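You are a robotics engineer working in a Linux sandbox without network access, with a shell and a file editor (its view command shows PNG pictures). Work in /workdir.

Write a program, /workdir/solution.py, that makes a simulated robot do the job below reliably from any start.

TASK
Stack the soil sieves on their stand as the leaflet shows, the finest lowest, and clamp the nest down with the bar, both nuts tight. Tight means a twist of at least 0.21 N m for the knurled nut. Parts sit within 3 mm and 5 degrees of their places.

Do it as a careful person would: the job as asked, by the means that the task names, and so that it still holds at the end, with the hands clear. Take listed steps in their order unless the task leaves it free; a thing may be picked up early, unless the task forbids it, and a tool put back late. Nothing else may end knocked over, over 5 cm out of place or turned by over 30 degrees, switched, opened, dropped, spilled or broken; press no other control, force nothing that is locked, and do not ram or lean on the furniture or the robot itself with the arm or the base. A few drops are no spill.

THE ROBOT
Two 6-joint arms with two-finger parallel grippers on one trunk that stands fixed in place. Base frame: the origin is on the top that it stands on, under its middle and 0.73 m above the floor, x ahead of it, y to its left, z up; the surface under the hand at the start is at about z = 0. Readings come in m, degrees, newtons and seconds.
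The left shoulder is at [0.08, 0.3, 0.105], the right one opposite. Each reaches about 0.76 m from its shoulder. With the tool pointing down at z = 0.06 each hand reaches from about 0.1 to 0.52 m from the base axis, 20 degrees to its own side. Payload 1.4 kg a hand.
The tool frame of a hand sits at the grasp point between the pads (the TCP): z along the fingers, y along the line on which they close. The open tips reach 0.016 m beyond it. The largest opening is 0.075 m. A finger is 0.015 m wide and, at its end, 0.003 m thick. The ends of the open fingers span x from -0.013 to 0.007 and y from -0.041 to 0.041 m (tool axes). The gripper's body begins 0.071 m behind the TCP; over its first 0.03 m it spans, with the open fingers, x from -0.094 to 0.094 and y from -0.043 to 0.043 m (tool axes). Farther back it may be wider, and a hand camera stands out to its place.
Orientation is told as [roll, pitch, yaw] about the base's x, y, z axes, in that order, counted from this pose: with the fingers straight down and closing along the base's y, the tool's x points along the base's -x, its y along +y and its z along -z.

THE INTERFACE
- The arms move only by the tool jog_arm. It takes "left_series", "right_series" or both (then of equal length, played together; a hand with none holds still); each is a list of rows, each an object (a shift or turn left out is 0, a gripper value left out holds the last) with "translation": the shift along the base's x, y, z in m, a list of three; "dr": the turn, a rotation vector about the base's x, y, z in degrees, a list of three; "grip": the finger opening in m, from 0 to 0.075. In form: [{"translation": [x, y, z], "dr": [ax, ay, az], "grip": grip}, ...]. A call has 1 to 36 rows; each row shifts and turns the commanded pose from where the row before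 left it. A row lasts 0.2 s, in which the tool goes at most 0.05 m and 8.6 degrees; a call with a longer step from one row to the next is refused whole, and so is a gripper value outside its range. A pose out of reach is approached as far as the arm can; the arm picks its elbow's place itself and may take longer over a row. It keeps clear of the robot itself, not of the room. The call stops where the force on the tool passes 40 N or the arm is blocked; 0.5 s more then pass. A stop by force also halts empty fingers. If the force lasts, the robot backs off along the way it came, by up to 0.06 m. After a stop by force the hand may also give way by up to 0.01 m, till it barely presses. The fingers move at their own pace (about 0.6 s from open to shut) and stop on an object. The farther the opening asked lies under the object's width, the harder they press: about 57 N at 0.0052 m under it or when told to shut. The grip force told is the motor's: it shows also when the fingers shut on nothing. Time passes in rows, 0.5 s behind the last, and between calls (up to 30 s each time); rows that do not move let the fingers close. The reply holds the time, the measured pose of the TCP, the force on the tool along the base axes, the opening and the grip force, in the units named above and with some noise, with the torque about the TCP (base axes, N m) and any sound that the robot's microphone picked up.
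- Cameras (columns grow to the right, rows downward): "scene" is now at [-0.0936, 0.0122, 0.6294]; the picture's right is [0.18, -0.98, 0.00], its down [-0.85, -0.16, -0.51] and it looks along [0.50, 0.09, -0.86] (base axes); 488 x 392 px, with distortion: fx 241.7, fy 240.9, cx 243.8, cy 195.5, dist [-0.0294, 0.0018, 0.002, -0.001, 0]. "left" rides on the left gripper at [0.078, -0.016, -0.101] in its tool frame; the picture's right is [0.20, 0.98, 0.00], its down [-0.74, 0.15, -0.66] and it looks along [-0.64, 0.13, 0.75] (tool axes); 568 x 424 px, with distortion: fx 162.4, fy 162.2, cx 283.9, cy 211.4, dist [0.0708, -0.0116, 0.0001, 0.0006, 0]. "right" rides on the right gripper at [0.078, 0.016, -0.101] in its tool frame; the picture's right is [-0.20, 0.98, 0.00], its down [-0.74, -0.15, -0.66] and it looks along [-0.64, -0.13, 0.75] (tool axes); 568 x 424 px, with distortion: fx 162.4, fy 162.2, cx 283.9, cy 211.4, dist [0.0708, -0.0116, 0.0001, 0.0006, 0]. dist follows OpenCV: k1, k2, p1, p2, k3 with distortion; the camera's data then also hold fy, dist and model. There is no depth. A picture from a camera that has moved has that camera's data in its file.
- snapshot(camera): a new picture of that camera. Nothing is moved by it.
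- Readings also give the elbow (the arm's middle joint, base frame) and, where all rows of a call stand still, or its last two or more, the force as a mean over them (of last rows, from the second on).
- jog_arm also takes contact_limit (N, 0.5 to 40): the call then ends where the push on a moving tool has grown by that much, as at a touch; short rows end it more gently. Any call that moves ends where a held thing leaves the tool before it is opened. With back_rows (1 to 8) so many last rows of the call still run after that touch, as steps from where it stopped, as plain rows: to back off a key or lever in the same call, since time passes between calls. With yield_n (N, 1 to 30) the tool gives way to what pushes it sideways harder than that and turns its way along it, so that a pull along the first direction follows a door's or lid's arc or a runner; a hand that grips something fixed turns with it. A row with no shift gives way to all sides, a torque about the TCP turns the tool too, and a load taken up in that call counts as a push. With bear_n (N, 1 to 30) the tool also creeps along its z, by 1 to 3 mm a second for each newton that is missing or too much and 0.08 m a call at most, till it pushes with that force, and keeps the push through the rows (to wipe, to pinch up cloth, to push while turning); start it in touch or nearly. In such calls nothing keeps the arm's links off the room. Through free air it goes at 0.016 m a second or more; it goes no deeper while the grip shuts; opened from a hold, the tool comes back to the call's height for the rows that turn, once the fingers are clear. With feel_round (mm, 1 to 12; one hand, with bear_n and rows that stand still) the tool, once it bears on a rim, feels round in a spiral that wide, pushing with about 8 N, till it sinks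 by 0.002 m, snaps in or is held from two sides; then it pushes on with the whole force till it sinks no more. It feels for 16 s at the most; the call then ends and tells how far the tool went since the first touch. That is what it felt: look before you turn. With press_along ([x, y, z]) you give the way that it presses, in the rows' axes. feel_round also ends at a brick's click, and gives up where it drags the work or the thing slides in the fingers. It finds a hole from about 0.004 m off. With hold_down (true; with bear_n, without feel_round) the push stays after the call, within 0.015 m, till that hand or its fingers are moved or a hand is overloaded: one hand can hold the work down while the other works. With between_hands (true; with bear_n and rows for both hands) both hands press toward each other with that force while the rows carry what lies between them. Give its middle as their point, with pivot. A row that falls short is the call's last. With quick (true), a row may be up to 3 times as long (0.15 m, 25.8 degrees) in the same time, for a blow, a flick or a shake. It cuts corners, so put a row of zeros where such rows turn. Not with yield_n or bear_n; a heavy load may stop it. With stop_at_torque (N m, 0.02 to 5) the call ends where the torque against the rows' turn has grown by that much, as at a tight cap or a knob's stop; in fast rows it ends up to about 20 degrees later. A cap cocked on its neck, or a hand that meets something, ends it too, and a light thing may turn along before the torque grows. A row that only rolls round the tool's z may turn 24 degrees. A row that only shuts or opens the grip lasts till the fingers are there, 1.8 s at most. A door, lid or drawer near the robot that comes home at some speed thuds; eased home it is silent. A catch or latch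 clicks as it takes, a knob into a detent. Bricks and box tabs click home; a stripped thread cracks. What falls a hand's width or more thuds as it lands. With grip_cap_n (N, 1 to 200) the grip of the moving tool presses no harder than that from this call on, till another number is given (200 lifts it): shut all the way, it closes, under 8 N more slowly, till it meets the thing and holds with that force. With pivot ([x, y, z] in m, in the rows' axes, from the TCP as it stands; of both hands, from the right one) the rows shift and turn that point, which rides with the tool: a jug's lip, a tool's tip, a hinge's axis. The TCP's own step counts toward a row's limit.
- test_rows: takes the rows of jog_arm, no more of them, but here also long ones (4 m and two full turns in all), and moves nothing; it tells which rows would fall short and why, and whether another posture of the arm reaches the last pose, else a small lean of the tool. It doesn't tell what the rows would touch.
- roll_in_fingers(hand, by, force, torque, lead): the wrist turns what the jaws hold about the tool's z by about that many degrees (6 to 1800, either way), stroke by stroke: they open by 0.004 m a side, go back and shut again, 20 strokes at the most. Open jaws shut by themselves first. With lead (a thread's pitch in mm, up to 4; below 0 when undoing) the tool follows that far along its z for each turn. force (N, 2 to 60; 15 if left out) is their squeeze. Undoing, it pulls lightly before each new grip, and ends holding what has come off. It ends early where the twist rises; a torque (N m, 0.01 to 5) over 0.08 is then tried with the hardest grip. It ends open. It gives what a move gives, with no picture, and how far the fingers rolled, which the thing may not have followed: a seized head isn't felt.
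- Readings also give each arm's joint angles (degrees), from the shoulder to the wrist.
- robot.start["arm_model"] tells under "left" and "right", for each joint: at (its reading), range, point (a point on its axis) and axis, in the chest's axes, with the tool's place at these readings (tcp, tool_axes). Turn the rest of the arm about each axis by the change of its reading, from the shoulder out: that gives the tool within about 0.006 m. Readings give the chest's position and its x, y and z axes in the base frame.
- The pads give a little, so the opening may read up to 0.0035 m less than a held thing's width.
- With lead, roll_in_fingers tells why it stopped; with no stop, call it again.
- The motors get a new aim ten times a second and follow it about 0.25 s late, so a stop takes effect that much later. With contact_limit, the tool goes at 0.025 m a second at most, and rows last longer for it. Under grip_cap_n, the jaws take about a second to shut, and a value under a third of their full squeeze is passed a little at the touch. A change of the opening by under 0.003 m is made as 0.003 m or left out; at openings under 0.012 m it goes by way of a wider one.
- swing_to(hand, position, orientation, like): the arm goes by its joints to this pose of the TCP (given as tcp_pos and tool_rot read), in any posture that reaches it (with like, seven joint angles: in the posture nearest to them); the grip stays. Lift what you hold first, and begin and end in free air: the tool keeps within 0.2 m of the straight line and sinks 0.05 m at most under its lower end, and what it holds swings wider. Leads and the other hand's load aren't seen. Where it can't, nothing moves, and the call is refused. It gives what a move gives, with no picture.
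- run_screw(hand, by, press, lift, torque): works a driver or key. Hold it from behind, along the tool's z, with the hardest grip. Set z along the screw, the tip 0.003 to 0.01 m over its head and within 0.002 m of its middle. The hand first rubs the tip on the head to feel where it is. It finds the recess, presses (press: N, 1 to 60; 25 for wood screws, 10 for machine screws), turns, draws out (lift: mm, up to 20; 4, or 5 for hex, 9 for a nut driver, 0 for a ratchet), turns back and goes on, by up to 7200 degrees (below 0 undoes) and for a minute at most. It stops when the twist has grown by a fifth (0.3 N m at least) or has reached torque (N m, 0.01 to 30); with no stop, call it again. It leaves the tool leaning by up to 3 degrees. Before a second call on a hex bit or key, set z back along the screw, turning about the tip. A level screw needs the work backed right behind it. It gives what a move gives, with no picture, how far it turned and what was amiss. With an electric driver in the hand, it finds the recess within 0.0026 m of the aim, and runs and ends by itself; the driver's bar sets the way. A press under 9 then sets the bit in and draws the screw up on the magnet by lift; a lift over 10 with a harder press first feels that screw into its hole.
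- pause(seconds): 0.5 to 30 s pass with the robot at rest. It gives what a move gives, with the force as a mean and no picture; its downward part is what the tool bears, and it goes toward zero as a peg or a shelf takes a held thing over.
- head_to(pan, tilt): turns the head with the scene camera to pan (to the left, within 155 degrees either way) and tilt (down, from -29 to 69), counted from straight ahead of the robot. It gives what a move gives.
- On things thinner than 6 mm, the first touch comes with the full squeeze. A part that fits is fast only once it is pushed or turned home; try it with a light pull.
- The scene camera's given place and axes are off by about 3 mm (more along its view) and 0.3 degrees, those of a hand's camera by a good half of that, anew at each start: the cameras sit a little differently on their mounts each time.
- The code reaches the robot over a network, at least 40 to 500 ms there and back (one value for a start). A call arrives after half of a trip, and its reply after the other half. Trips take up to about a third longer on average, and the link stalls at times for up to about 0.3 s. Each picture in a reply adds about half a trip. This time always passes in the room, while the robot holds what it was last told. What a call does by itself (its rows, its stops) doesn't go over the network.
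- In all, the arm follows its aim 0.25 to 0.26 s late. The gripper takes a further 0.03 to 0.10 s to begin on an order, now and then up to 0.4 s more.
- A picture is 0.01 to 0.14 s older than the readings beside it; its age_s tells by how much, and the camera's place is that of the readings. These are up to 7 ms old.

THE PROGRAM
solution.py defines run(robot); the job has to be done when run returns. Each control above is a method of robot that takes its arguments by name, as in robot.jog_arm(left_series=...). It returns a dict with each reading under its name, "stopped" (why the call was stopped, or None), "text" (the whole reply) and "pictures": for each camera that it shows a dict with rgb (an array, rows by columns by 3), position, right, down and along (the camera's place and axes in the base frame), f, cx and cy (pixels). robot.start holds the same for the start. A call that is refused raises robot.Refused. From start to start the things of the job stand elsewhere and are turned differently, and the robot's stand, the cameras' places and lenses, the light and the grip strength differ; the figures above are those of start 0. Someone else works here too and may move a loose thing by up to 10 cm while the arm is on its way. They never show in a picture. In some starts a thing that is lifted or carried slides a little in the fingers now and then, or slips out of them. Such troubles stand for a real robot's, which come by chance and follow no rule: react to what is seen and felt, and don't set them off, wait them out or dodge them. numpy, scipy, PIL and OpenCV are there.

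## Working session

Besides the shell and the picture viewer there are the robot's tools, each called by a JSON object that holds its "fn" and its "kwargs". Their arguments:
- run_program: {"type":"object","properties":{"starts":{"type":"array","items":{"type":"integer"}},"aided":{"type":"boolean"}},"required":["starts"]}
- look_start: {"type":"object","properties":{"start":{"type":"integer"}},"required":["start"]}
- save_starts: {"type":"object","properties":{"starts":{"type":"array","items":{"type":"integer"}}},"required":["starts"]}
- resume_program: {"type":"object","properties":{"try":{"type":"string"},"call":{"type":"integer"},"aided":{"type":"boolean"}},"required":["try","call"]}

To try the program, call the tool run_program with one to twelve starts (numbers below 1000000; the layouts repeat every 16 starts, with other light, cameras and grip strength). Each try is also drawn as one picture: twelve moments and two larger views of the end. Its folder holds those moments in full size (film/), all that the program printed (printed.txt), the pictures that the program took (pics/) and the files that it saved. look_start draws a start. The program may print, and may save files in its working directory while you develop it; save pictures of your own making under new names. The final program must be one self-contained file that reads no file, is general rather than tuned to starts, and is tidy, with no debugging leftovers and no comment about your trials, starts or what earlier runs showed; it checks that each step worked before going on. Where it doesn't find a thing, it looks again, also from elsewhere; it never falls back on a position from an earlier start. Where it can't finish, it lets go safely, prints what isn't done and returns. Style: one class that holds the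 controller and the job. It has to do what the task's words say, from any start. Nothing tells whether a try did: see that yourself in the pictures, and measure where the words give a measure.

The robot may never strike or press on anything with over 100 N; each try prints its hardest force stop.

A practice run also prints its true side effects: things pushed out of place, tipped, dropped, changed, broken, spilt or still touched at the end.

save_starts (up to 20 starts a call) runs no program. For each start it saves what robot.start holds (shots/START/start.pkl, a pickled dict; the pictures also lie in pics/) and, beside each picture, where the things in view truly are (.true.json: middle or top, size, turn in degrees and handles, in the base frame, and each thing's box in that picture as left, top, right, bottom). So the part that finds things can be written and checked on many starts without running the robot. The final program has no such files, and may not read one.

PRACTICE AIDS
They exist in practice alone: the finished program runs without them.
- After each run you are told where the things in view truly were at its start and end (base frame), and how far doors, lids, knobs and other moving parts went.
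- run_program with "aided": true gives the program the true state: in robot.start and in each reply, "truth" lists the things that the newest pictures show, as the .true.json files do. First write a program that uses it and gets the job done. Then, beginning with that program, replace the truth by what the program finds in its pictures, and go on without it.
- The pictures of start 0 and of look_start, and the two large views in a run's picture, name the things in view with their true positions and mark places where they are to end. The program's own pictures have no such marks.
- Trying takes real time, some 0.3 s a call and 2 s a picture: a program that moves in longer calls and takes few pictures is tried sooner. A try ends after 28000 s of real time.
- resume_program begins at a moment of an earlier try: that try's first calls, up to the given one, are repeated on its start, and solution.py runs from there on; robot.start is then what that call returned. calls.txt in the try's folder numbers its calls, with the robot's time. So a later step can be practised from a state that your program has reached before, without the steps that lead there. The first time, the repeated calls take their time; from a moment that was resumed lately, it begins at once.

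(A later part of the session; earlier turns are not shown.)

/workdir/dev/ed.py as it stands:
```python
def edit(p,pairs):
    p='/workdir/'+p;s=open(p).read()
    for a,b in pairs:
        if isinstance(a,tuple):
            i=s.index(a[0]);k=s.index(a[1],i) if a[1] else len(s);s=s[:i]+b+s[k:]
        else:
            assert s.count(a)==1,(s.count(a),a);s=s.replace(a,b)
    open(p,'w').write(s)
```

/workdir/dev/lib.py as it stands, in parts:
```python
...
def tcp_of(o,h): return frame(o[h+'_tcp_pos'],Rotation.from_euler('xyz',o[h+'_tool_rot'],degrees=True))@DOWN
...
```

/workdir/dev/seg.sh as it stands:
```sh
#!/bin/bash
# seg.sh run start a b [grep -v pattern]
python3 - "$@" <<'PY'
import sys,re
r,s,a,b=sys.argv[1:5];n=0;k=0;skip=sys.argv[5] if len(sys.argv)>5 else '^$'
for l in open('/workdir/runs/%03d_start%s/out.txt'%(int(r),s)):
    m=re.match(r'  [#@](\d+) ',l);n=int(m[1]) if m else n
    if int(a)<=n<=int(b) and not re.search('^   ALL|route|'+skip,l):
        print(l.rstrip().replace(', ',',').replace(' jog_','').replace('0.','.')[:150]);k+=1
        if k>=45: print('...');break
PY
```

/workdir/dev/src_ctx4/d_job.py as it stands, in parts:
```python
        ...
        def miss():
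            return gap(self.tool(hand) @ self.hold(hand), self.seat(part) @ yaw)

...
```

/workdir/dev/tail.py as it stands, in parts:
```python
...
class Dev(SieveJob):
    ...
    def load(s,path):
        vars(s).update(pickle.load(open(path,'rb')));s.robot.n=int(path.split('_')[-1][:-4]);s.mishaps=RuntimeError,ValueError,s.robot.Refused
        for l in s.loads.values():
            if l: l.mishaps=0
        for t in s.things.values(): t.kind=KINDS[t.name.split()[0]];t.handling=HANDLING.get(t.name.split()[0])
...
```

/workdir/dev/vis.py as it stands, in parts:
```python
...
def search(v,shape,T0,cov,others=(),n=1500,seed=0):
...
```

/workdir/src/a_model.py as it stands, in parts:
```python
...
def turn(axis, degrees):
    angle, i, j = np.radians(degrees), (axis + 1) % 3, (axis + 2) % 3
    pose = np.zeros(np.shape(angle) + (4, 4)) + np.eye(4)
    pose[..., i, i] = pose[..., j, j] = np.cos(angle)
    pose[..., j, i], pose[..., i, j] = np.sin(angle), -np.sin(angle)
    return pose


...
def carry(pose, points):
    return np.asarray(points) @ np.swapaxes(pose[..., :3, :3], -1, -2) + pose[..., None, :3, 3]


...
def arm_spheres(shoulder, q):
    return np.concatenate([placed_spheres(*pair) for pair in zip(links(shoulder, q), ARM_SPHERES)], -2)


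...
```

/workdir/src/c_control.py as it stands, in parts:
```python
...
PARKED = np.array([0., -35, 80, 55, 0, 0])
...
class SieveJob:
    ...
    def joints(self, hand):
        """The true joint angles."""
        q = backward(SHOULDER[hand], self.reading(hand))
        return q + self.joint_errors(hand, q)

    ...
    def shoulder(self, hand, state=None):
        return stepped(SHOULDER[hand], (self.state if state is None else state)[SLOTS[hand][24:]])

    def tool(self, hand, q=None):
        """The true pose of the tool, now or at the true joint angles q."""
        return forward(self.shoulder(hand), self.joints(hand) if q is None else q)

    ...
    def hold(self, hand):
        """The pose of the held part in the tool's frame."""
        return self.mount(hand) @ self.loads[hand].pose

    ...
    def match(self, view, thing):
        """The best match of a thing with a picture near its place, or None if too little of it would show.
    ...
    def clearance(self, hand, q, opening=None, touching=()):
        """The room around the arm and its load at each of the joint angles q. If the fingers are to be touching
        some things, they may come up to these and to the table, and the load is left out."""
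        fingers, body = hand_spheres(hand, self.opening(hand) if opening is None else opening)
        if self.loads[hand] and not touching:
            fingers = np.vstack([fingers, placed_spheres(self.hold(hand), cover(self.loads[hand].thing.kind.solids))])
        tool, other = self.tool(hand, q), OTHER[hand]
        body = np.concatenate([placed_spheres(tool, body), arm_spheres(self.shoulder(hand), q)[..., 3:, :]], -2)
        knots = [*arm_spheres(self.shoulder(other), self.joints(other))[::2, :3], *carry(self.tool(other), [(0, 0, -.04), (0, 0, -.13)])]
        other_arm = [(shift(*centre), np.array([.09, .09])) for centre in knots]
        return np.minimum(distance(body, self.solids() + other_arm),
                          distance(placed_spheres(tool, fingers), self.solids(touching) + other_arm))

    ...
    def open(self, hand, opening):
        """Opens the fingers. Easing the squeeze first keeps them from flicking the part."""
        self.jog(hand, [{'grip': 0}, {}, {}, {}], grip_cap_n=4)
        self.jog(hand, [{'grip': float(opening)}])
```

{"fn": "run_program", "kwargs": {"starts": [64,65,66,67,68,69,70,71,72,73,74,75]}}

```text
start 64: the program ran to its end; ended at 1137 s after 614 calls; force stops 0; side effects: none; picture: runs/032_start64/film.png
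truly, at the start (base frame, m): sieve stand middle [0.378, 0.066, 0.096], turned 110.0 degrees; sieve pan middle [0.417, -0.164, 0.015], turned -86.0 degrees; blue sieve middle [0.183, 0.515, 0.018], turned -82.0 degrees; green sieve middle [0.264, -0.362, 0.018], turned 160.0 degrees; yellow sieve middle [0.407, 0.345, 0.018], turned -102.0 degrees; red sieve middle [0.18, -0.127, 0.018], turned -139.0 degrees; sieve lid middle [0.156, 0.194, 0.017], turned 94.0 degrees; clamp bar middle [0.501, 0.517, 0.008], turned -153.0 degrees; knurled nut middle [0.623, -0.271, 0.01], turned -139.0 degrees; knurled nut middle [0.386, -0.397, 0.01], turned -16.0 degrees; soil bag packet middle [0.64, -0.4, 0.025], turned -86.0 degrees; sieve leaflet middle [0.624, 0.101, 0.133], turned -90.0 degrees
truly, at the end (base frame, m): sieve stand middle [0.378, 0.066, 0.096], turned 110.0 degrees; sieve pan middle [0.377, 0.066, 0.032], turned -64.0 degrees; blue sieve middle [0.378, 0.066, 0.058], turned 172.0 degrees; green sieve middle [0.379, 0.066, 0.086], turned -78.0 degrees; yellow sieve middle [0.379, 0.066, 0.114], turned -140.0 degrees; red sieve middle [0.379, 0.066, 0.142], turned -94.0 degrees; sieve lid middle [0.38, 0.066, 0.169], turned 72.0 degrees; clamp bar middle [0.378, 0.066, 0.171], turned 110.0 degrees; knurled nut middle [0.405, -0.008, 0.189], turned 132.0 degrees; knurled nut middle [0.351, 0.139, 0.19], turned 95.0 degrees
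real 2619 s, 614 calls

start 65: the program ran to its end; ended at 1109 s after 582 calls; force stops 0; side effects: none; picture: runs/032_start65/film.png
truly, at the start (base frame, m): sieve stand middle [0.384, -0.078, 0.096], turned 99.0 degrees; sieve pan middle [0.43, -0.332, 0.015], turned -105.0 degrees; blue sieve middle [0.465, 0.389, 0.018], turned 46.0 degrees; green sieve middle [0.245, -0.514, 0.018], turned 92.0 degrees; yellow sieve middle [0.473, 0.174, 0.018], turned -111.0 degrees; red sieve middle [0.246, -0.3, 0.018], turned 92.0 degrees; sieve lid middle [0.124, -0.074, 0.017], turned -95.0 degrees; clamp bar middle [0.21, 0.127, 0.008], turned -177.0 degrees; knurled nut middle [0.414, -0.539, 0.01], turned 101.0 degrees; knurled nut middle [0.45, -0.453, 0.01], turned 92.0 degrees; sieve leaflet middle [0.619, -0.144, 0.133], turned -91.0 degrees; soil bag packet middle [0.64, -0.6, 0.025], turned -86.0 degrees
truly, at the end (base frame, m): sieve stand middle [0.385, -0.078, 0.096], turned 99.0 degrees; sieve pan middle [0.384, -0.078, 0.032], turned -12.0 degrees; blue sieve middle [0.384, -0.079, 0.058], turned -28.0 degrees; green sieve middle [0.384, -0.079, 0.086], turned -140.0 degrees; yellow sieve middle [0.384, -0.078, 0.114], turned -143.0 degrees; red sieve middle [0.385, -0.078, 0.142], turned 143.0 degrees; sieve lid middle [0.385, -0.077, 0.169], turned -134.0 degrees; clamp bar middle [0.384, -0.078, 0.171], turned 99.0 degrees; knurled nut middle [0.397, -0.155, 0.19], turned -151.0 degrees; knurled nut middle [0.373, -0.001, 0.189], turned -4.0 degrees
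real 2547 s, 582 calls

start 66: the program ran to its end; ended at 1214 s after 553 calls; force stops 0; side effects: none; picture: runs/032_start66/film.png
truly, at the start (base frame, m): sieve stand middle [0.28, -0.013, 0.096], turned -176.0 degrees; sieve pan middle [0.416, -0.244, 0.015], turned -87.0 degrees; blue sieve middle [0.287, 0.361, 0.018], turned -77.0 degrees; green sieve middle [0.403, -0.509, 0.018], turned -119.0 degrees; yellow sieve middle [0.396, 0.222, 0.018], turned -90.0 degrees; red sieve middle [0.19, -0.219, 0.018], turned -102.0 degrees; sieve lid middle [0.225, 0.152, 0.017], turned -81.0 degrees; clamp bar middle [0.525, 0.39, 0.008], turned -161.0 degrees; knurled nut middle [0.328, -0.373, 0.01], turned 149.0 degrees; knurled nut middle [0.532, -0.209, 0.01], turned 11.0 degrees; sieve leaflet middle [0.611, 0.068, 0.133], turned -90.0 degrees; soil bag packet middle [0.64, -0.5, 0.025], turned -86.0 degrees
truly, at the end (base frame, m): sieve stand middle [0.28, -0.013, 0.096], turned -176.0 degrees; sieve pan middle [0.28, -0.013, 0.032], turned -63.0 degrees; blue sieve middle [0.281, -0.012, 0.058], turned -80.0 degrees; green sieve middle [0.281, -0.013, 0.086], turned -60.0 degrees; yellow sieve middle [0.281, -0.013, 0.114], turned -118.0 degrees; red sieve middle [0.281, -0.012, 0.142], turned -82.0 degrees; sieve lid middle [0.281, -0.011, 0.169], turned -101.0 degrees; clamp bar middle [0.281, -0.012, 0.171], turned -176.0 degrees; knurled nut middle [0.203, -0.019, 0.19], turned -78.0 degrees; knurled nut middle [0.358, -0.008, 0.189], turned -75.0 degrees
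real 2636 s, 553 calls

start 67: the program ran to its end; ended at 1179 s after 593 calls; force stops 0; side effects: none; picture: runs/032_start67/film.png
truly, at the start (base frame, m): sieve stand middle [0.248, -0.031, 0.096], turned 9.0 degrees; sieve pan middle [0.407, -0.205, 0.015], turned -7.0 degrees; blue sieve middle [0.252, 0.295, 0.018], turned -147.0 degrees; green sieve middle [0.24, -0.359, 0.018], turned -7.0 degrees; yellow sieve middle [0.42, 0.145, 0.018], turned 67.0 degrees; red sieve middle [0.156, -0.201, 0.018], turned 7.0 degrees; sieve lid middle [0.18, 0.133, 0.017], turned 23.0 degrees; clamp bar middle [0.579, 0.342, 0.008], turned -148.0 degrees; knurled nut middle [0.301, -0.487, 0.01], turned 52.0 degrees; knurled nut middle [0.392, -0.301, 0.01], turned -9.0 degrees; soil bag packet middle [0.64, -0.5, 0.025], turned -86.0 degrees; sieve leaflet middle [0.613, -0.03, 0.133], turned -89.0 degrees
truly, at the end (base frame, m): sieve stand middle [0.248, -0.031, 0.096], turned 9.0 degrees; sieve pan middle [0.248, -0.032, 0.033], turned 4.0 degrees; blue sieve middle [0.249, -0.032, 0.058], turned -127.0 degrees; green sieve middle [0.249, -0.031, 0.086], turned 3.0 degrees; yellow sieve middle [0.249, -0.031, 0.114], turned 57.0 degrees; red sieve middle [0.249, -0.031, 0.142], turned 27.0 degrees; sieve lid middle [0.249, -0.03, 0.169], turned 7.0 degrees; clamp bar middle [0.248, -0.03, 0.171], turned 9.0 degrees; knurled nut middle [0.171, -0.043, 0.19], turned -149.0 degrees; knurled nut middle [0.325, -0.019, 0.189], turned -87.0 degrees
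real 2586 s, 593 calls

start 68: the program ran to its end; ended at 1134 s after 602 calls; force stops 0; side effects: none; picture: runs/032_start68/film.png
truly, at the start (base frame, m): sieve stand middle [0.357, -0.117, 0.096], turned 11.0 degrees; sieve pan middle [0.614, -0.427, 0.015], turned 154.0 degrees; blue sieve middle [0.215, 0.238, 0.018], turned -92.0 degrees; green sieve middle [0.16, -0.44, 0.018], turned 81.0 degrees; yellow sieve middle [0.432, 0.094, 0.018], turned 100.0 degrees; red sieve middle [0.334, -0.305, 0.018], turned -141.0 degrees; sieve lid middle [0.257, 0.084, 0.017], turned 145.0 degrees; clamp bar middle [0.531, 0.288, 0.008], turned -29.0 degrees; knurled nut middle [0.289, -0.466, 0.01], turned -65.0 degrees; knurled nut middle [0.354, -0.527, 0.01], turned 152.0 degrees; sieve leaflet middle [0.611, -0.03, 0.133], turned -90.0 degrees; soil bag packet middle [0.64, -0.6, 0.025], turned -86.0 degrees
truly, at the end (base frame, m): sieve stand middle [0.357, -0.117, 0.096], turned 11.0 degrees; sieve pan middle [0.357, -0.117, 0.033], turned -162.0 degrees; blue sieve middle [0.357, -0.116, 0.058], turned -133.0 degrees; green sieve middle [0.357, -0.117, 0.086], turned 163.0 degrees; yellow sieve middle [0.357, -0.117, 0.114], turned 84.0 degrees; red sieve middle [0.358, -0.117, 0.142], turned -104.0 degrees; sieve lid middle [0.358, -0.116, 0.169], turned 114.0 degrees; clamp bar middle [0.357, -0.116, 0.171], turned -169.0 degrees; knurled nut middle [0.28, -0.132, 0.19], turned 60.0 degrees; knurled nut middle [0.433, -0.102, 0.189], turned 83.0 degrees
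real 2629 s, 602 calls

start 69: the program ran to its end; ended at 1051 s after 574 calls; force stops 0; side effects: none; picture: runs/032_start69/film.png
truly, at the start (base frame, m): sieve stand middle [0.296, 0.039, 0.096], turned -17.0 degrees; sieve pan middle [0.423, -0.318, 0.015], turned -96.0 degrees; blue sieve middle [0.255, 0.407, 0.018], turned -90.0 degrees; green sieve middle [0.254, -0.317, 0.018], turned -178.0 degrees; yellow sieve middle [0.419, 0.225, 0.018], turned -81.0 degrees; red sieve middle [0.183, -0.133, 0.018], turned 18.0 degrees; sieve lid middle [0.249, 0.219, 0.017], turned -90.0 degrees; clamp bar middle [0.406, 0.534, 0.008], turned 9.0 degrees; knurled nut middle [0.534, -0.45, 0.01], turned -95.0 degrees; soil bag packet middle [0.64, -0.45, 0.025], turned -86.0 degrees; sieve leaflet middle [0.611, -0.029, 0.133], turned -91.0 degrees
truly, at the end (base frame, m): sieve stand middle [0.296, 0.039, 0.096], turned -17.0 degrees; sieve pan middle [0.296, 0.038, 0.033], turned -88.0 degrees; blue sieve middle [0.296, 0.038, 0.058], turned -137.0 degrees; green sieve middle [0.297, 0.039, 0.086], turned 154.0 degrees; yellow sieve middle [0.296, 0.038, 0.114], turned -116.0 degrees; red sieve middle [0.296, 0.037, 0.142], turned 43.0 degrees; sieve lid middle [0.297, 0.037, 0.169], turned -131.0 degrees; clamp bar middle [0.296, 0.039, 0.171], turned -17.0 degrees; knurled nut middle [0.371, 0.016, 0.19], turned 18.0 degrees; knurled nut middle [0.222, 0.062, 0.189], turned -131.0 degrees
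real 2358 s, 574 calls

start 70: the program ran to its end; ended at 1169 s after 616 calls; force stops 0; side effects: none; picture: runs/032_start70/film.png
truly, at the start (base frame, m): sieve stand middle [0.39, -0.018, 0.096], turned 90.0 degrees; sieve pan middle [0.437, -0.53, 0.015], turned -44.0 degrees; blue sieve middle [0.219, 0.348, 0.018], turned -92.0 degrees; green sieve middle [0.228, -0.372, 0.018], turned 120.0 degrees; yellow sieve middle [0.391, 0.159, 0.018], turned -87.0 degrees; red sieve middle [0.273, -0.199, 0.018], turned -73.0 degrees; sieve lid middle [0.251, 0.214, 0.017], turned -168.0 degrees; clamp bar middle [0.47, 0.364, 0.008], turned 87.0 degrees; knurled nut middle [0.499, -0.35, 0.01], turned -76.0 degrees; knurled nut middle [0.434, -0.36, 0.01], turned 94.0 degrees; sieve leaflet middle [0.624, -0.056, 0.133], turned -90.0 degrees; soil bag packet middle [0.64, -0.5, 0.025], turned -86.0 degrees
truly, at the end (base frame, m): sieve stand middle [0.39, -0.018, 0.096], turned 90.0 degrees; sieve pan middle [0.388, -0.017, 0.032], turned 51.0 degrees; blue sieve middle [0.388, -0.017, 0.058], turned -161.0 degrees; green sieve middle [0.389, -0.018, 0.086], turned -135.0 degrees; yellow sieve middle [0.389, -0.017, 0.114], turned -87.0 degrees; red sieve middle [0.389, -0.016, 0.142], turned -67.0 degrees; sieve lid middle [0.389, -0.017, 0.169], turned 162.0 degrees; clamp bar middle [0.39, -0.018, 0.171], turned -90.0 degrees; knurled nut middle [0.39, -0.096, 0.19], turned 15.0 degrees; knurled nut middle [0.39, 0.06, 0.189], turned -14.0 degrees
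real 2609 s, 616 calls

start 71: the program ran to its end; ended at 1095 s after 533 calls; force stops 0; side effects: none; picture: runs/032_start71/film.png
truly, at the start (base frame, m): sieve stand middle [0.247, 0.179, 0.096], turned 17.0 degrees; sieve pan middle [0.406, -0.02, 0.015], turned -12.0 degrees; blue sieve middle [0.381, 0.58, 0.018], turned -28.0 degrees; green sieve middle [0.171, -0.161, 0.018], turned -98.0 degrees; yellow sieve middle [0.422, 0.411, 0.018], turned -82.0 degrees; red sieve middle [0.157, -0.01, 0.018], turned 40.0 degrees; sieve lid middle [0.281, 0.38, 0.017], turned -108.0 degrees; clamp bar middle [0.586, 0.594, 0.008], turned 130.0 degrees; knurled nut middle [0.368, -0.137, 0.01], turned -99.0 degrees; knurled nut middle [0.607, -0.157, 0.01], turned -112.0 degrees; soil bag packet middle [0.64, -0.3, 0.025], turned -86.0 degrees; sieve leaflet middle [0.604, 0.096, 0.133], turned -93.0 degrees
truly, at the end (base frame, m): sieve stand middle [0.247, 0.179, 0.096], turned 17.0 degrees; sieve pan middle [0.247, 0.18, 0.033], turned 39.0 degrees; blue sieve middle [0.247, 0.18, 0.058], turned -74.0 degrees; green sieve middle [0.247, 0.179, 0.086], turned -24.0 degrees; yellow sieve middle [0.247, 0.179, 0.114], turned -127.0 degrees; red sieve middle [0.247, 0.178, 0.142], turned 81.0 degrees; sieve lid middle [0.247, 0.178, 0.169], turned -156.0 degrees; clamp bar middle [0.246, 0.178, 0.172], turned -163.0 degrees; knurled nut middle [0.322, 0.202, 0.191], turned 74.0 degrees; knurled nut middle [0.172, 0.157, 0.189], turned 119.0 degrees
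real 2488 s, 533 calls

start 72: the program ran to its end; ended at 1159 s after 614 calls; force stops 0; side effects: none; picture: runs/032_start72/film.png
truly, at the start (base frame, m): sieve stand middle [0.264, 0.003, 0.096], turned 168.0 degrees; sieve pan middle [0.437, -0.199, 0.015], turned -71.0 degrees; blue sieve middle [0.34, 0.426, 0.018], turned -95.0 degrees; green sieve middle [0.218, -0.363, 0.018], turned 23.0 degrees; yellow sieve middle [0.375, 0.227, 0.018], turned -71.0 degrees; red sieve middle [0.216, -0.171, 0.018], turned -146.0 degrees; sieve lid middle [0.215, 0.197, 0.017], turned -85.0 degrees; clamp bar middle [0.59, 0.326, 0.008], turned 59.0 degrees; knurled nut middle [0.412, -0.418, 0.01], turned -125.0 degrees; knurled nut middle [0.383, -0.522, 0.01], turned -45.0 degrees; soil bag packet middle [0.64, -0.5, 0.025], turned -86.0 degrees; sieve leaflet middle [0.62, -0.039, 0.133], turned -90.0 degrees
truly, at the end (base frame, m): sieve stand middle [0.264, 0.003, 0.096], turned 168.0 degrees; sieve pan middle [0.265, 0.002, 0.032], turned -83.0 degrees; blue sieve middle [0.265, 0.003, 0.058], turned -162.0 degrees; green sieve middle [0.265, 0.002, 0.086], turned 11.0 degrees; yellow sieve middle [0.265, 0.002, 0.114], turned -114.0 degrees; red sieve middle [0.265, 0.003, 0.142], turned -140.0 degrees; sieve lid middle [0.266, 0.004, 0.169], turned -109.0 degrees; clamp bar middle [0.265, 0.002, 0.171], turned -12.0 degrees; knurled nut middle [0.188, 0.019, 0.189], turned -117.0 degrees; knurled nut middle [0.341, -0.014, 0.189], turned 7.0 degrees
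real 2565 s, 614 calls

start 73: the program ran to its end; ended at 1078 s after 607 calls; force stops 0; side effects: none; picture: runs/032_start73/film.png
truly, at the start (base frame, m): sieve stand middle [0.376, -0.019, 0.096], turned 9.0 degrees; sieve pan middle [0.427, -0.19, 0.015], turned -80.0 degrees; blue sieve middle [0.299, 0.362, 0.018], turned -133.0 degrees; green sieve middle [0.279, -0.448, 0.018], turned -28.0 degrees; yellow sieve middle [0.437, 0.134, 0.018], turned 89.0 degrees; red sieve middle [0.22, -0.229, 0.018], turned 70.0 degrees; sieve lid middle [0.153, 0.022, 0.017], turned 15.0 degrees; clamp bar middle [0.508, 0.307, 0.008], turned 177.0 degrees; knurled nut middle [0.511, -0.329, 0.01], turned 77.0 degrees; knurled nut middle [0.546, -0.258, 0.01], turned 133.0 degrees; soil bag packet middle [0.64, -0.5, 0.025], turned -86.0 degrees; sieve leaflet middle [0.617, -0.004, 0.133], turned -91.0 degrees
truly, at the end (base frame, m): sieve stand middle [0.377, -0.019, 0.096], turned 9.0 degrees; sieve pan middle [0.378, -0.02, 0.033], turned -59.0 degrees; blue sieve middle [0.378, -0.02, 0.058], turned -155.0 degrees; green sieve middle [0.377, -0.02, 0.086], turned 42.0 degrees; yellow sieve middle [0.377, -0.019, 0.114], turned 79.0 degrees; red sieve middle [0.377, -0.018, 0.142], turned 96.0 degrees; sieve lid middle [0.376, -0.019, 0.169], turned -19.0 degrees; clamp bar middle [0.377, -0.02, 0.171], turned -171.0 degrees; knurled nut middle [0.299, -0.031, 0.189], turned 5.0 degrees; knurled nut middle [0.454, -0.007, 0.19], turned 159.0 degrees
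real 2522 s, 607 calls

start 74: the program ran to its end; ended at 1435 s after 649 calls; force stops 0; side effects: none; picture: runs/032_start74/film.png
truly, at the start (base frame, m): sieve stand middle [0.358, 0.014, 0.096], turned -18.0 degrees; sieve pan middle [0.43, -0.172, 0.015], turned -88.0 degrees; blue sieve middle [0.319, 0.347, 0.018], turned -88.0 degrees; green sieve middle [0.225, -0.43, 0.018], turned -20.0 degrees; yellow sieve middle [0.443, 0.207, 0.018], turned -84.0 degrees; red sieve middle [0.29, -0.229, 0.018], turned 175.0 degrees; sieve lid middle [0.292, 0.18, 0.017], turned -94.0 degrees; clamp bar middle [0.526, 0.444, 0.008], turned -25.0 degrees; knurled nut middle [0.138, -0.077, 0.01], turned 147.0 degrees; knurled nut middle [0.445, -0.384, 0.01], turned -12.0 degrees; soil bag packet middle [0.64, -0.5, 0.025], turned -86.0 degrees; sieve leaflet middle [0.612, 0.011, 0.133], turned -89.0 degrees
truly, at the end (base frame, m): sieve stand middle [0.358, 0.014, 0.096], turned -18.0 degrees; sieve pan middle [0.358, 0.013, 0.032], turned -111.0 degrees; blue sieve middle [0.359, 0.013, 0.058], turned -147.0 degrees; green sieve middle [0.36, 0.014, 0.086], turned 32.0 degrees; yellow sieve middle [0.359, 0.014, 0.114], turned -114.0 degrees; red sieve middle [0.359, 0.014, 0.142], turned -155.0 degrees; sieve lid middle [0.36, 0.014, 0.169], turned -112.0 degrees; clamp bar middle [0.359, 0.015, 0.171], turned -18.0 degrees; knurled nut middle [0.284, 0.039, 0.19], turned -132.0 degrees; knurled nut middle [0.432, -0.01, 0.189], turned -95.0 degrees
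real 2997 s, 649 calls

start 75: the program ran to its end; ended at 1139 s after 614 calls; force stops 0; side effects: none; picture: runs/032_start75/film.png
truly, at the start (base frame, m): sieve stand middle [0.35, -0.032, 0.096], turned 81.0 degrees; sieve pan middle [0.431, -0.224, 0.015], turned -91.0 degrees; blue sieve middle [0.338, 0.396, 0.018], turned 1.0 degrees; green sieve middle [0.339, -0.359, 0.018], turned -99.0 degrees; yellow sieve middle [0.304, 0.152, 0.018], turned -95.0 degrees; red sieve middle [0.182, -0.189, 0.018], turned 143.0 degrees; sieve lid middle [0.164, 0.039, 0.017], turned -68.0 degrees; clamp bar middle [0.536, 0.388, 0.008], turned -69.0 degrees; knurled nut middle [0.489, -0.315, 0.01], turned -127.0 degrees; knurled nut middle [0.607, -0.306, 0.01], turned 14.0 degrees; soil bag packet middle [0.64, -0.5, 0.025], turned -86.0 degrees; sieve leaflet middle [0.62, 0.026, 0.133], turned -89.0 degrees
truly, at the end (base frame, m): sieve stand middle [0.35, -0.032, 0.096], turned 81.0 degrees; sieve pan middle [0.349, -0.032, 0.033], turned -51.0 degrees; blue sieve middle [0.348, -0.032, 0.058], turned -90.0 degrees; green sieve middle [0.349, -0.032, 0.086], turned -37.0 degrees; yellow sieve middle [0.349, -0.031, 0.114], turned -117.0 degrees; red sieve middle [0.349, -0.03, 0.142], turned 158.0 degrees; sieve lid middle [0.349, -0.031, 0.169], turned -101.0 degrees; clamp bar middle [0.35, -0.032, 0.171], turned -99.0 degrees; knurled nut middle [0.338, -0.11, 0.19], turned -43.0 degrees; knurled nut middle [0.362, 0.045, 0.189], turned -80.0 degrees
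real 2675 s, 614 calls
```

```bash
cd /workdir; python3 dev/brief.py 32; tail -qn 20 runs/032_start*/out.txt | grep -c clamped; cp solution.py dev/sol_run032.py
```

```text
## start64 p1.9 b0.9 g0.8 y0.1 r0.5 l0.7 b1.2 n0.6 n0.2 strokes 50
## start65 p1.8 b1.2 g1.1 y0.6 r0.0 l0.7 b1.4 n0.4 n0.5 strokes 44
   false x2: @19 r sight green sc 0.24 ev 26 su 3.6 | @219 l watch bar sc 0.74 ev 153 su 18.6
   ! #219 fit the bar yet: the bar is not seen in the fingers.
   ! slide bar @221 5mm 0deg
## start66 p0.9 b0.9 g0.1 y1.5 r0.4 l1.6 b0.4 n0.5 n1.1 strokes 43
   false x1: @54 l sight blue sc 0.01 ev 287 su 0.3
   ! #54 fit the blue yet: the blue was not where it had been.
   ! slide red @146 4mm 2deg
## start67 p0.7 b0.9 g0.8 y1.5 r0.5 l0.9 b0.3 n0.5 n0.6 strokes 45
## start68 p1.7 b0.7 g0.7 y0.5 r0.8 l1.2 b0.5 n0.3 n0.3 strokes 47
   false x1: @23 r sight red sc 0.00 ev 29 su 0.3
## start69 p1.2 b1.0 g0.9 y1.6 r1.1 l1.6 b1.4 n0.6 n0.5 strokes 42
   false x2: @12 l sight yellow sc 0.00 ev 41 su 0.7 | @30 r sight pan sc 0.02 ev 244 su 2.0
   ! #30 fit the pan yet: the pan was not where it had been.
## start70 p1.6 b1.0 g0.9 y0.6 r1.1 l0.6 b0.5 n0.3 n0.3 strokes 50
   false x1: @58 l sight blue sc 0.01 ev 262 su 0.0
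   ! #58 fit the blue yet: the blue was not where it had been.
   ! slide green @100 17mm 1deg
## start71 p1.1 b0.5 g0.5 y1.0 r0.5 l0.8 b0.4 n1.2 n0.7 strokes 37
   false x3: @19 r sight green sc 0.45 ev 24 su 0.2 | @376 r watch nut 2 None | @378 r watch nut 2 None
   ! #523 tighten nut 1 yet: there is no room to turn the nut 1.
   ! #524 tighten nut 1 yet: there is no room to turn the nut 1.
   ! #525 tighten nut 1 yet: there is no room to turn the nut 1.
   ! #526 tighten nut 1 yet: there is no room to turn the nut 1.
   ! #527 tighten nut 1 yet: there is no room to turn the nut 1.
   ! #528 tighten nut 1 yet: there is no room to turn the nut 1.
   ! #529 tighten nut 1 yet: there is no room to turn the nut 1.
   ! #530 tighten nut 1 yet: there is no room to turn the nut 1.
   ! #531 tighten nut 1 yet: there is no room to turn the nut 1.
   ! #532 tighten nut 1 yet: there is no room to turn the nut 1.
   ! Not done: tighten nut 1
## start72 p1.0 b1.3 g0.4 y1.5 r0.8 l1.6 b0.2 n2.1 n0.9 strokes 42
   false x1: @170 r sight lid sc 0.04 ev 165 su 1.5
   ! #170 fit the lid yet: the lid was not where it had been.
   ! #273 put on nut 1 yet: the nut 1 does not go into its seat.
## start73 p1.6 b0.9 g0.8 y0.9 r0.9 l0.7 b1.0 n0.5 n0.7 strokes 50
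   false x1: @19 r sight green sc 0.43 ev 25 su 0.1
## start74 p2.1 b0.9 g0.6 y1.6 r0.8 l1.4 b1.6 n0.1 n0.9 strokes 50
   false x1: @60 l sight blue sc 0.02 ev 283 su 0.1
   ! #60 fit the blue yet: the blue was not where it had been.
## start75 p1.9 b0.5 g1.9 y0.7 r1.2 l1.3 b0.8 n0.6 n2.0 strokes 51
11
```

View /workdir/runs/032_start71/film.png

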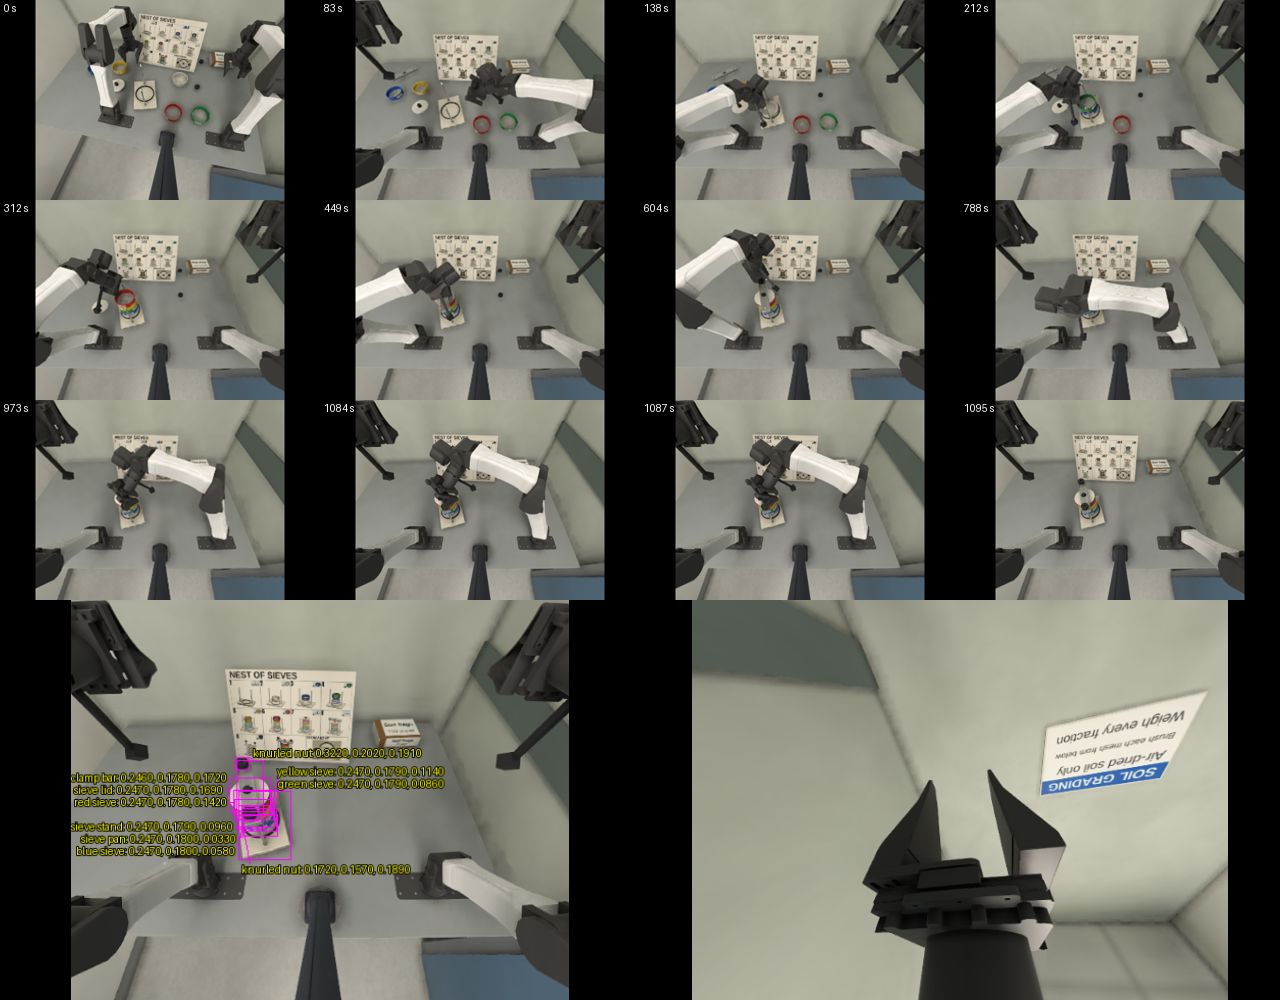

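```bash
cd /workdir; python3 - <<'EOF'
exec(open('/workdir/dev/ed.py').read())
edit('src/c_control.py',[
("""they may come up to these and to the table, and the load is left out.\"\"\"""","""they may come up to these and to the table; the load is left out and the other arm parked.\"\"\""""),
(("        knots = [*arm_spheres","        other_arm ="),
"""        theirs = PARKED if touching else self.joints(other)
        knots = [*arm_spheres(self.shoulder(other), theirs)[::2, :3], *carry(self.tool(other, theirs), [(0, 0, -.04), (0, 0, -.13)])]
"""),
])
EOF
cat > dev/cen.py <<'EOF'
# cen.py run : offsets before and after release, along the closing axis towards the grip, and across (mm)
exec(open('/workdir/dev/lib.py').read())
import re
R={}
for d in sorted(glob.glob('/workdir/runs/%03d_start*'%int(sys.argv[1]))):
    txt=open(d+'/out.txt').read();D=pickle.load(open(d+'/log.pkl','rb'));yaw=float(re.search(r'\nstand True \[[^\]]*\] (\S+)',txt)[1]);S=turn(Z,yaw)[:2,:2];miss=None
    for l in txt.split('\n'):
        if m:=re.match(r'   MISS at \S+ \[([^\]]*)\]',l): miss=np.array(m[1].split(),float)
        if m:=re.match(r'  #(\d+) jog_ (\w)',l): n,h=int(m[1]),{'l':'left','r':'right'}[m[2]]
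        if m:=re.match(r'  @\d+ \w watch .*\] \[([^\]]*)\] lean',l): hold=np.array(m[1].split(),float)
        if (m:=re.match(r'   SEAT (\w+) \[([^\]]*)\]',l)):
            T=tcp_of(D['log'][n][2],h);y=T[:2,1]*(-np.sign(hold[1]) if abs(hold[1])>20 else 1);x=T[:2,2]/norm(T[:2,2]);B=np.array([y,x])
            R.setdefault(m[1],[]).append(np.r_[B@miss[:2],miss[2],B@S@np.array(m[2].split(),float)[:2]])
for k,v in R.items(): v=np.array(v);print('%-7s'%k,'mean',v.mean(0).round(1),'sd',v.std(0).round(1),'change',(v[:,3:]-v[:,:2]).mean(0).round(1),(v[:,3:]-v[:,:2]).std(0).round(1))
EOF
python3 dev/cen.py 32; dev/seg.sh 32 74 40 56 'sight (lid|bar|nut|red|lea|pac|stand|blue|gre|yel)' | tail -22
```

```text
pan     mean [-0.3  0.2  0.9  1.  -0.8] sd [0.3 0.4 0.6 0.6 0.5] change [ 1.3 -1. ] [0.7 0.6]
blue    mean [-0.1 -0.2  1.2  0.   0.4] sd [0.4 0.4 0.5 0.5 0.7] change [0.1 0.5] [0.3 0.7]
green   mean [0.1 0.1 0.9 0.3 0.1] sd [0.5 0.4 0.4 0.6 0.7] change [0.2 0.1] [0.5 0.8]
yellow  mean [0.2 0.1 1.  0.5 0.7] sd [0.5 0.4 0.4 0.5 0.5] change [0.3 0.6] [0.4 0.5]
red     mean [ 0.1 -0.1  1.1  0.1  0.5] sd [0.4 0.4 0.4 0.4 0.5] change [0.1 0.6] [0.3 0.4]
lid     mean [0.  0.3 1.1 0.1 0.8] sd [0.3 0.3 0.4 0.5 0.6] change [0.1 0.5] [0.5 0.6]
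bar     mean [-0.1 -0.2  0.9  0.1 -0.2] sd [0.4 0.6 0.5 0.8 0.4] change [ 0.2 -0. ] [0.8 0.7]
  @42 r watch pan True sc .51 ev 164 su .3 d [ .2  .2  1.2 -.5  .1  . ] [ 6.5 49.2 26.5] lean .4
   MISS at 12: [ 1.4  .7 12.  -.4 -.2  .1]
  #43 r 2 t137.9 [.341,-.0269,.0588] F [1.8,3.1,-.6] T [-.06,.03,.02] w .0027 52.8
  @44 r watch pan True sc .52 ev 177 su .3 d [-.  -.  -.   .  -.  -.1] [ 6.5 49.2 26.5] lean .3
   MISS at 12: [ .3 -.2 1.  -.2 -.1 -.1]
  #45 r 7 t141.8 [.3402,-.0275,.053] F [.9,2.7,-.4] T [-.06,.03,.02] w .0027 53.4
  @46 r watch pan True sc .60 ev 185 su .4 d [-.1 -.  -.2  .1 -.  -.1] [ 6.6 49.2 26.4] lean .3
   MISS at 5: [-.5 -.6  4.3 -.1 -.3 -.1]
  #47 r 3 t144.6 [.3415,-.028,.0511] F [-2.8,-3.9,-2.1] T [.01,-.04,-.04] w .0027 52.7   {'contact_limit': 12}
  @48 r watch pan True sc .58 ev 184 su 2.6 d [-.2  .1 -1.6  .4 -.  -. ] [ 7.6 49.2 25.1] lean .3
   MISS at 1: [-.6 -.4  3.4  .3  .1 -.2]
  #49 r 26 t151.9 [.3445,-.0264,.0492] F [-1.9,-2.7,-1.5] T [-.01,.0,-.01] w .0027 54.0
  #50 r 3 t153.5 [.3421,-.0267,.049] F [-1.7,-3.2,-1.4] T [-.02,.04,-.03] w .0027 53.2   {'contact_limit': 12}
  @51 r watch pan True sc .62 ev 152 su .3 d [-.   .1 -.4  .   .   . ] [ 7.6 49.2 25.1] lean .2
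   MISS at 1: [ .6  .2  1.3  .2  .  -.2]
  #52 r 4 t156.6 [.342,-.0271,.0488] F [.3,.6,-1.3] T [-.05,.06,-.02] w .0035 6.2   {'grip_cap_n': 4}
  #53 r 1 t158.0 [.342,-.027,.0489] F [.8,1.1,.1] T [.0,.08,.01] w .0265 .0
  #54 r 5 t16.1 [.3443,-.0268,.0746] F [-.2,.1,-2.0] T [.03,-.01,-.05] w .0265 .1
  @55 r sight pan True sc .70 ev 223 su 1.7 d [-2.7  .9 -1.1  .5 -.1 -. ] [.0,.0021,.0186,.0,.0032,-.4646]
   SEAT pan [.  2.1 .6] .5
== MARK next fit the blue 55 real 482 []
  #56 r 17 t166.2 [.2902,-.295,.4648] F [.3,1.8,1.0] T [-.01,.0,-.04] w .0265 .0
```

```bash
cd /workdir && ls && ls src dev && wc -l src/* && cat dev/mk.sh
```

```text
__pycache__
dev
pics
runs
shots
solution.py
src
start0
dev:
a.png
acc.py
ba.py
base.py
brief.py
brief.sh
cal.pkl
cal.py
cal2.py
cal3.py
cen.py
det.py
drops.py
ed.py
fing.py
fing2.py
fric.py
hand.png
hand.py
kin0.py
lay.py
leaf.png
leaf.py
lib.py
m_parts.py
m_stand.py
mk.sh
nutshow.py
plan.py
rewatch.py
s1.py
s2.py
s3.py
scene0.png
scene1.png
scene2.png
scene3.png
seg.sh
sheet.png
sheet.py
show.py
sol_run032.py
src_ctx4
src_ctx5
src_ctx6
t.py
t2.py
t3.py
tail.py
thr.py
vis.py
vis0.py
zoom.py

src:
a_model.py
b_vision.py
c_control.py
d_job.py
e_run.py
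  313 src/a_model.py
  287 src/b_vision.py
  489 src/c_control.py
  435 src/d_job.py
    4 src/e_run.py
 1528 total
#!/bin/bash
# usage: mk.sh  (final)  |  mk.sh script.py (development build)
cd /workdir
if [ -n "$1" ]; then cat src/[a-d]_*.py dev/tail.py $1 > solution.py; else cat src/[a-e]_*.py > solution.py; fi
python3 -m py_compile solution.py && wc -l solution.py
```

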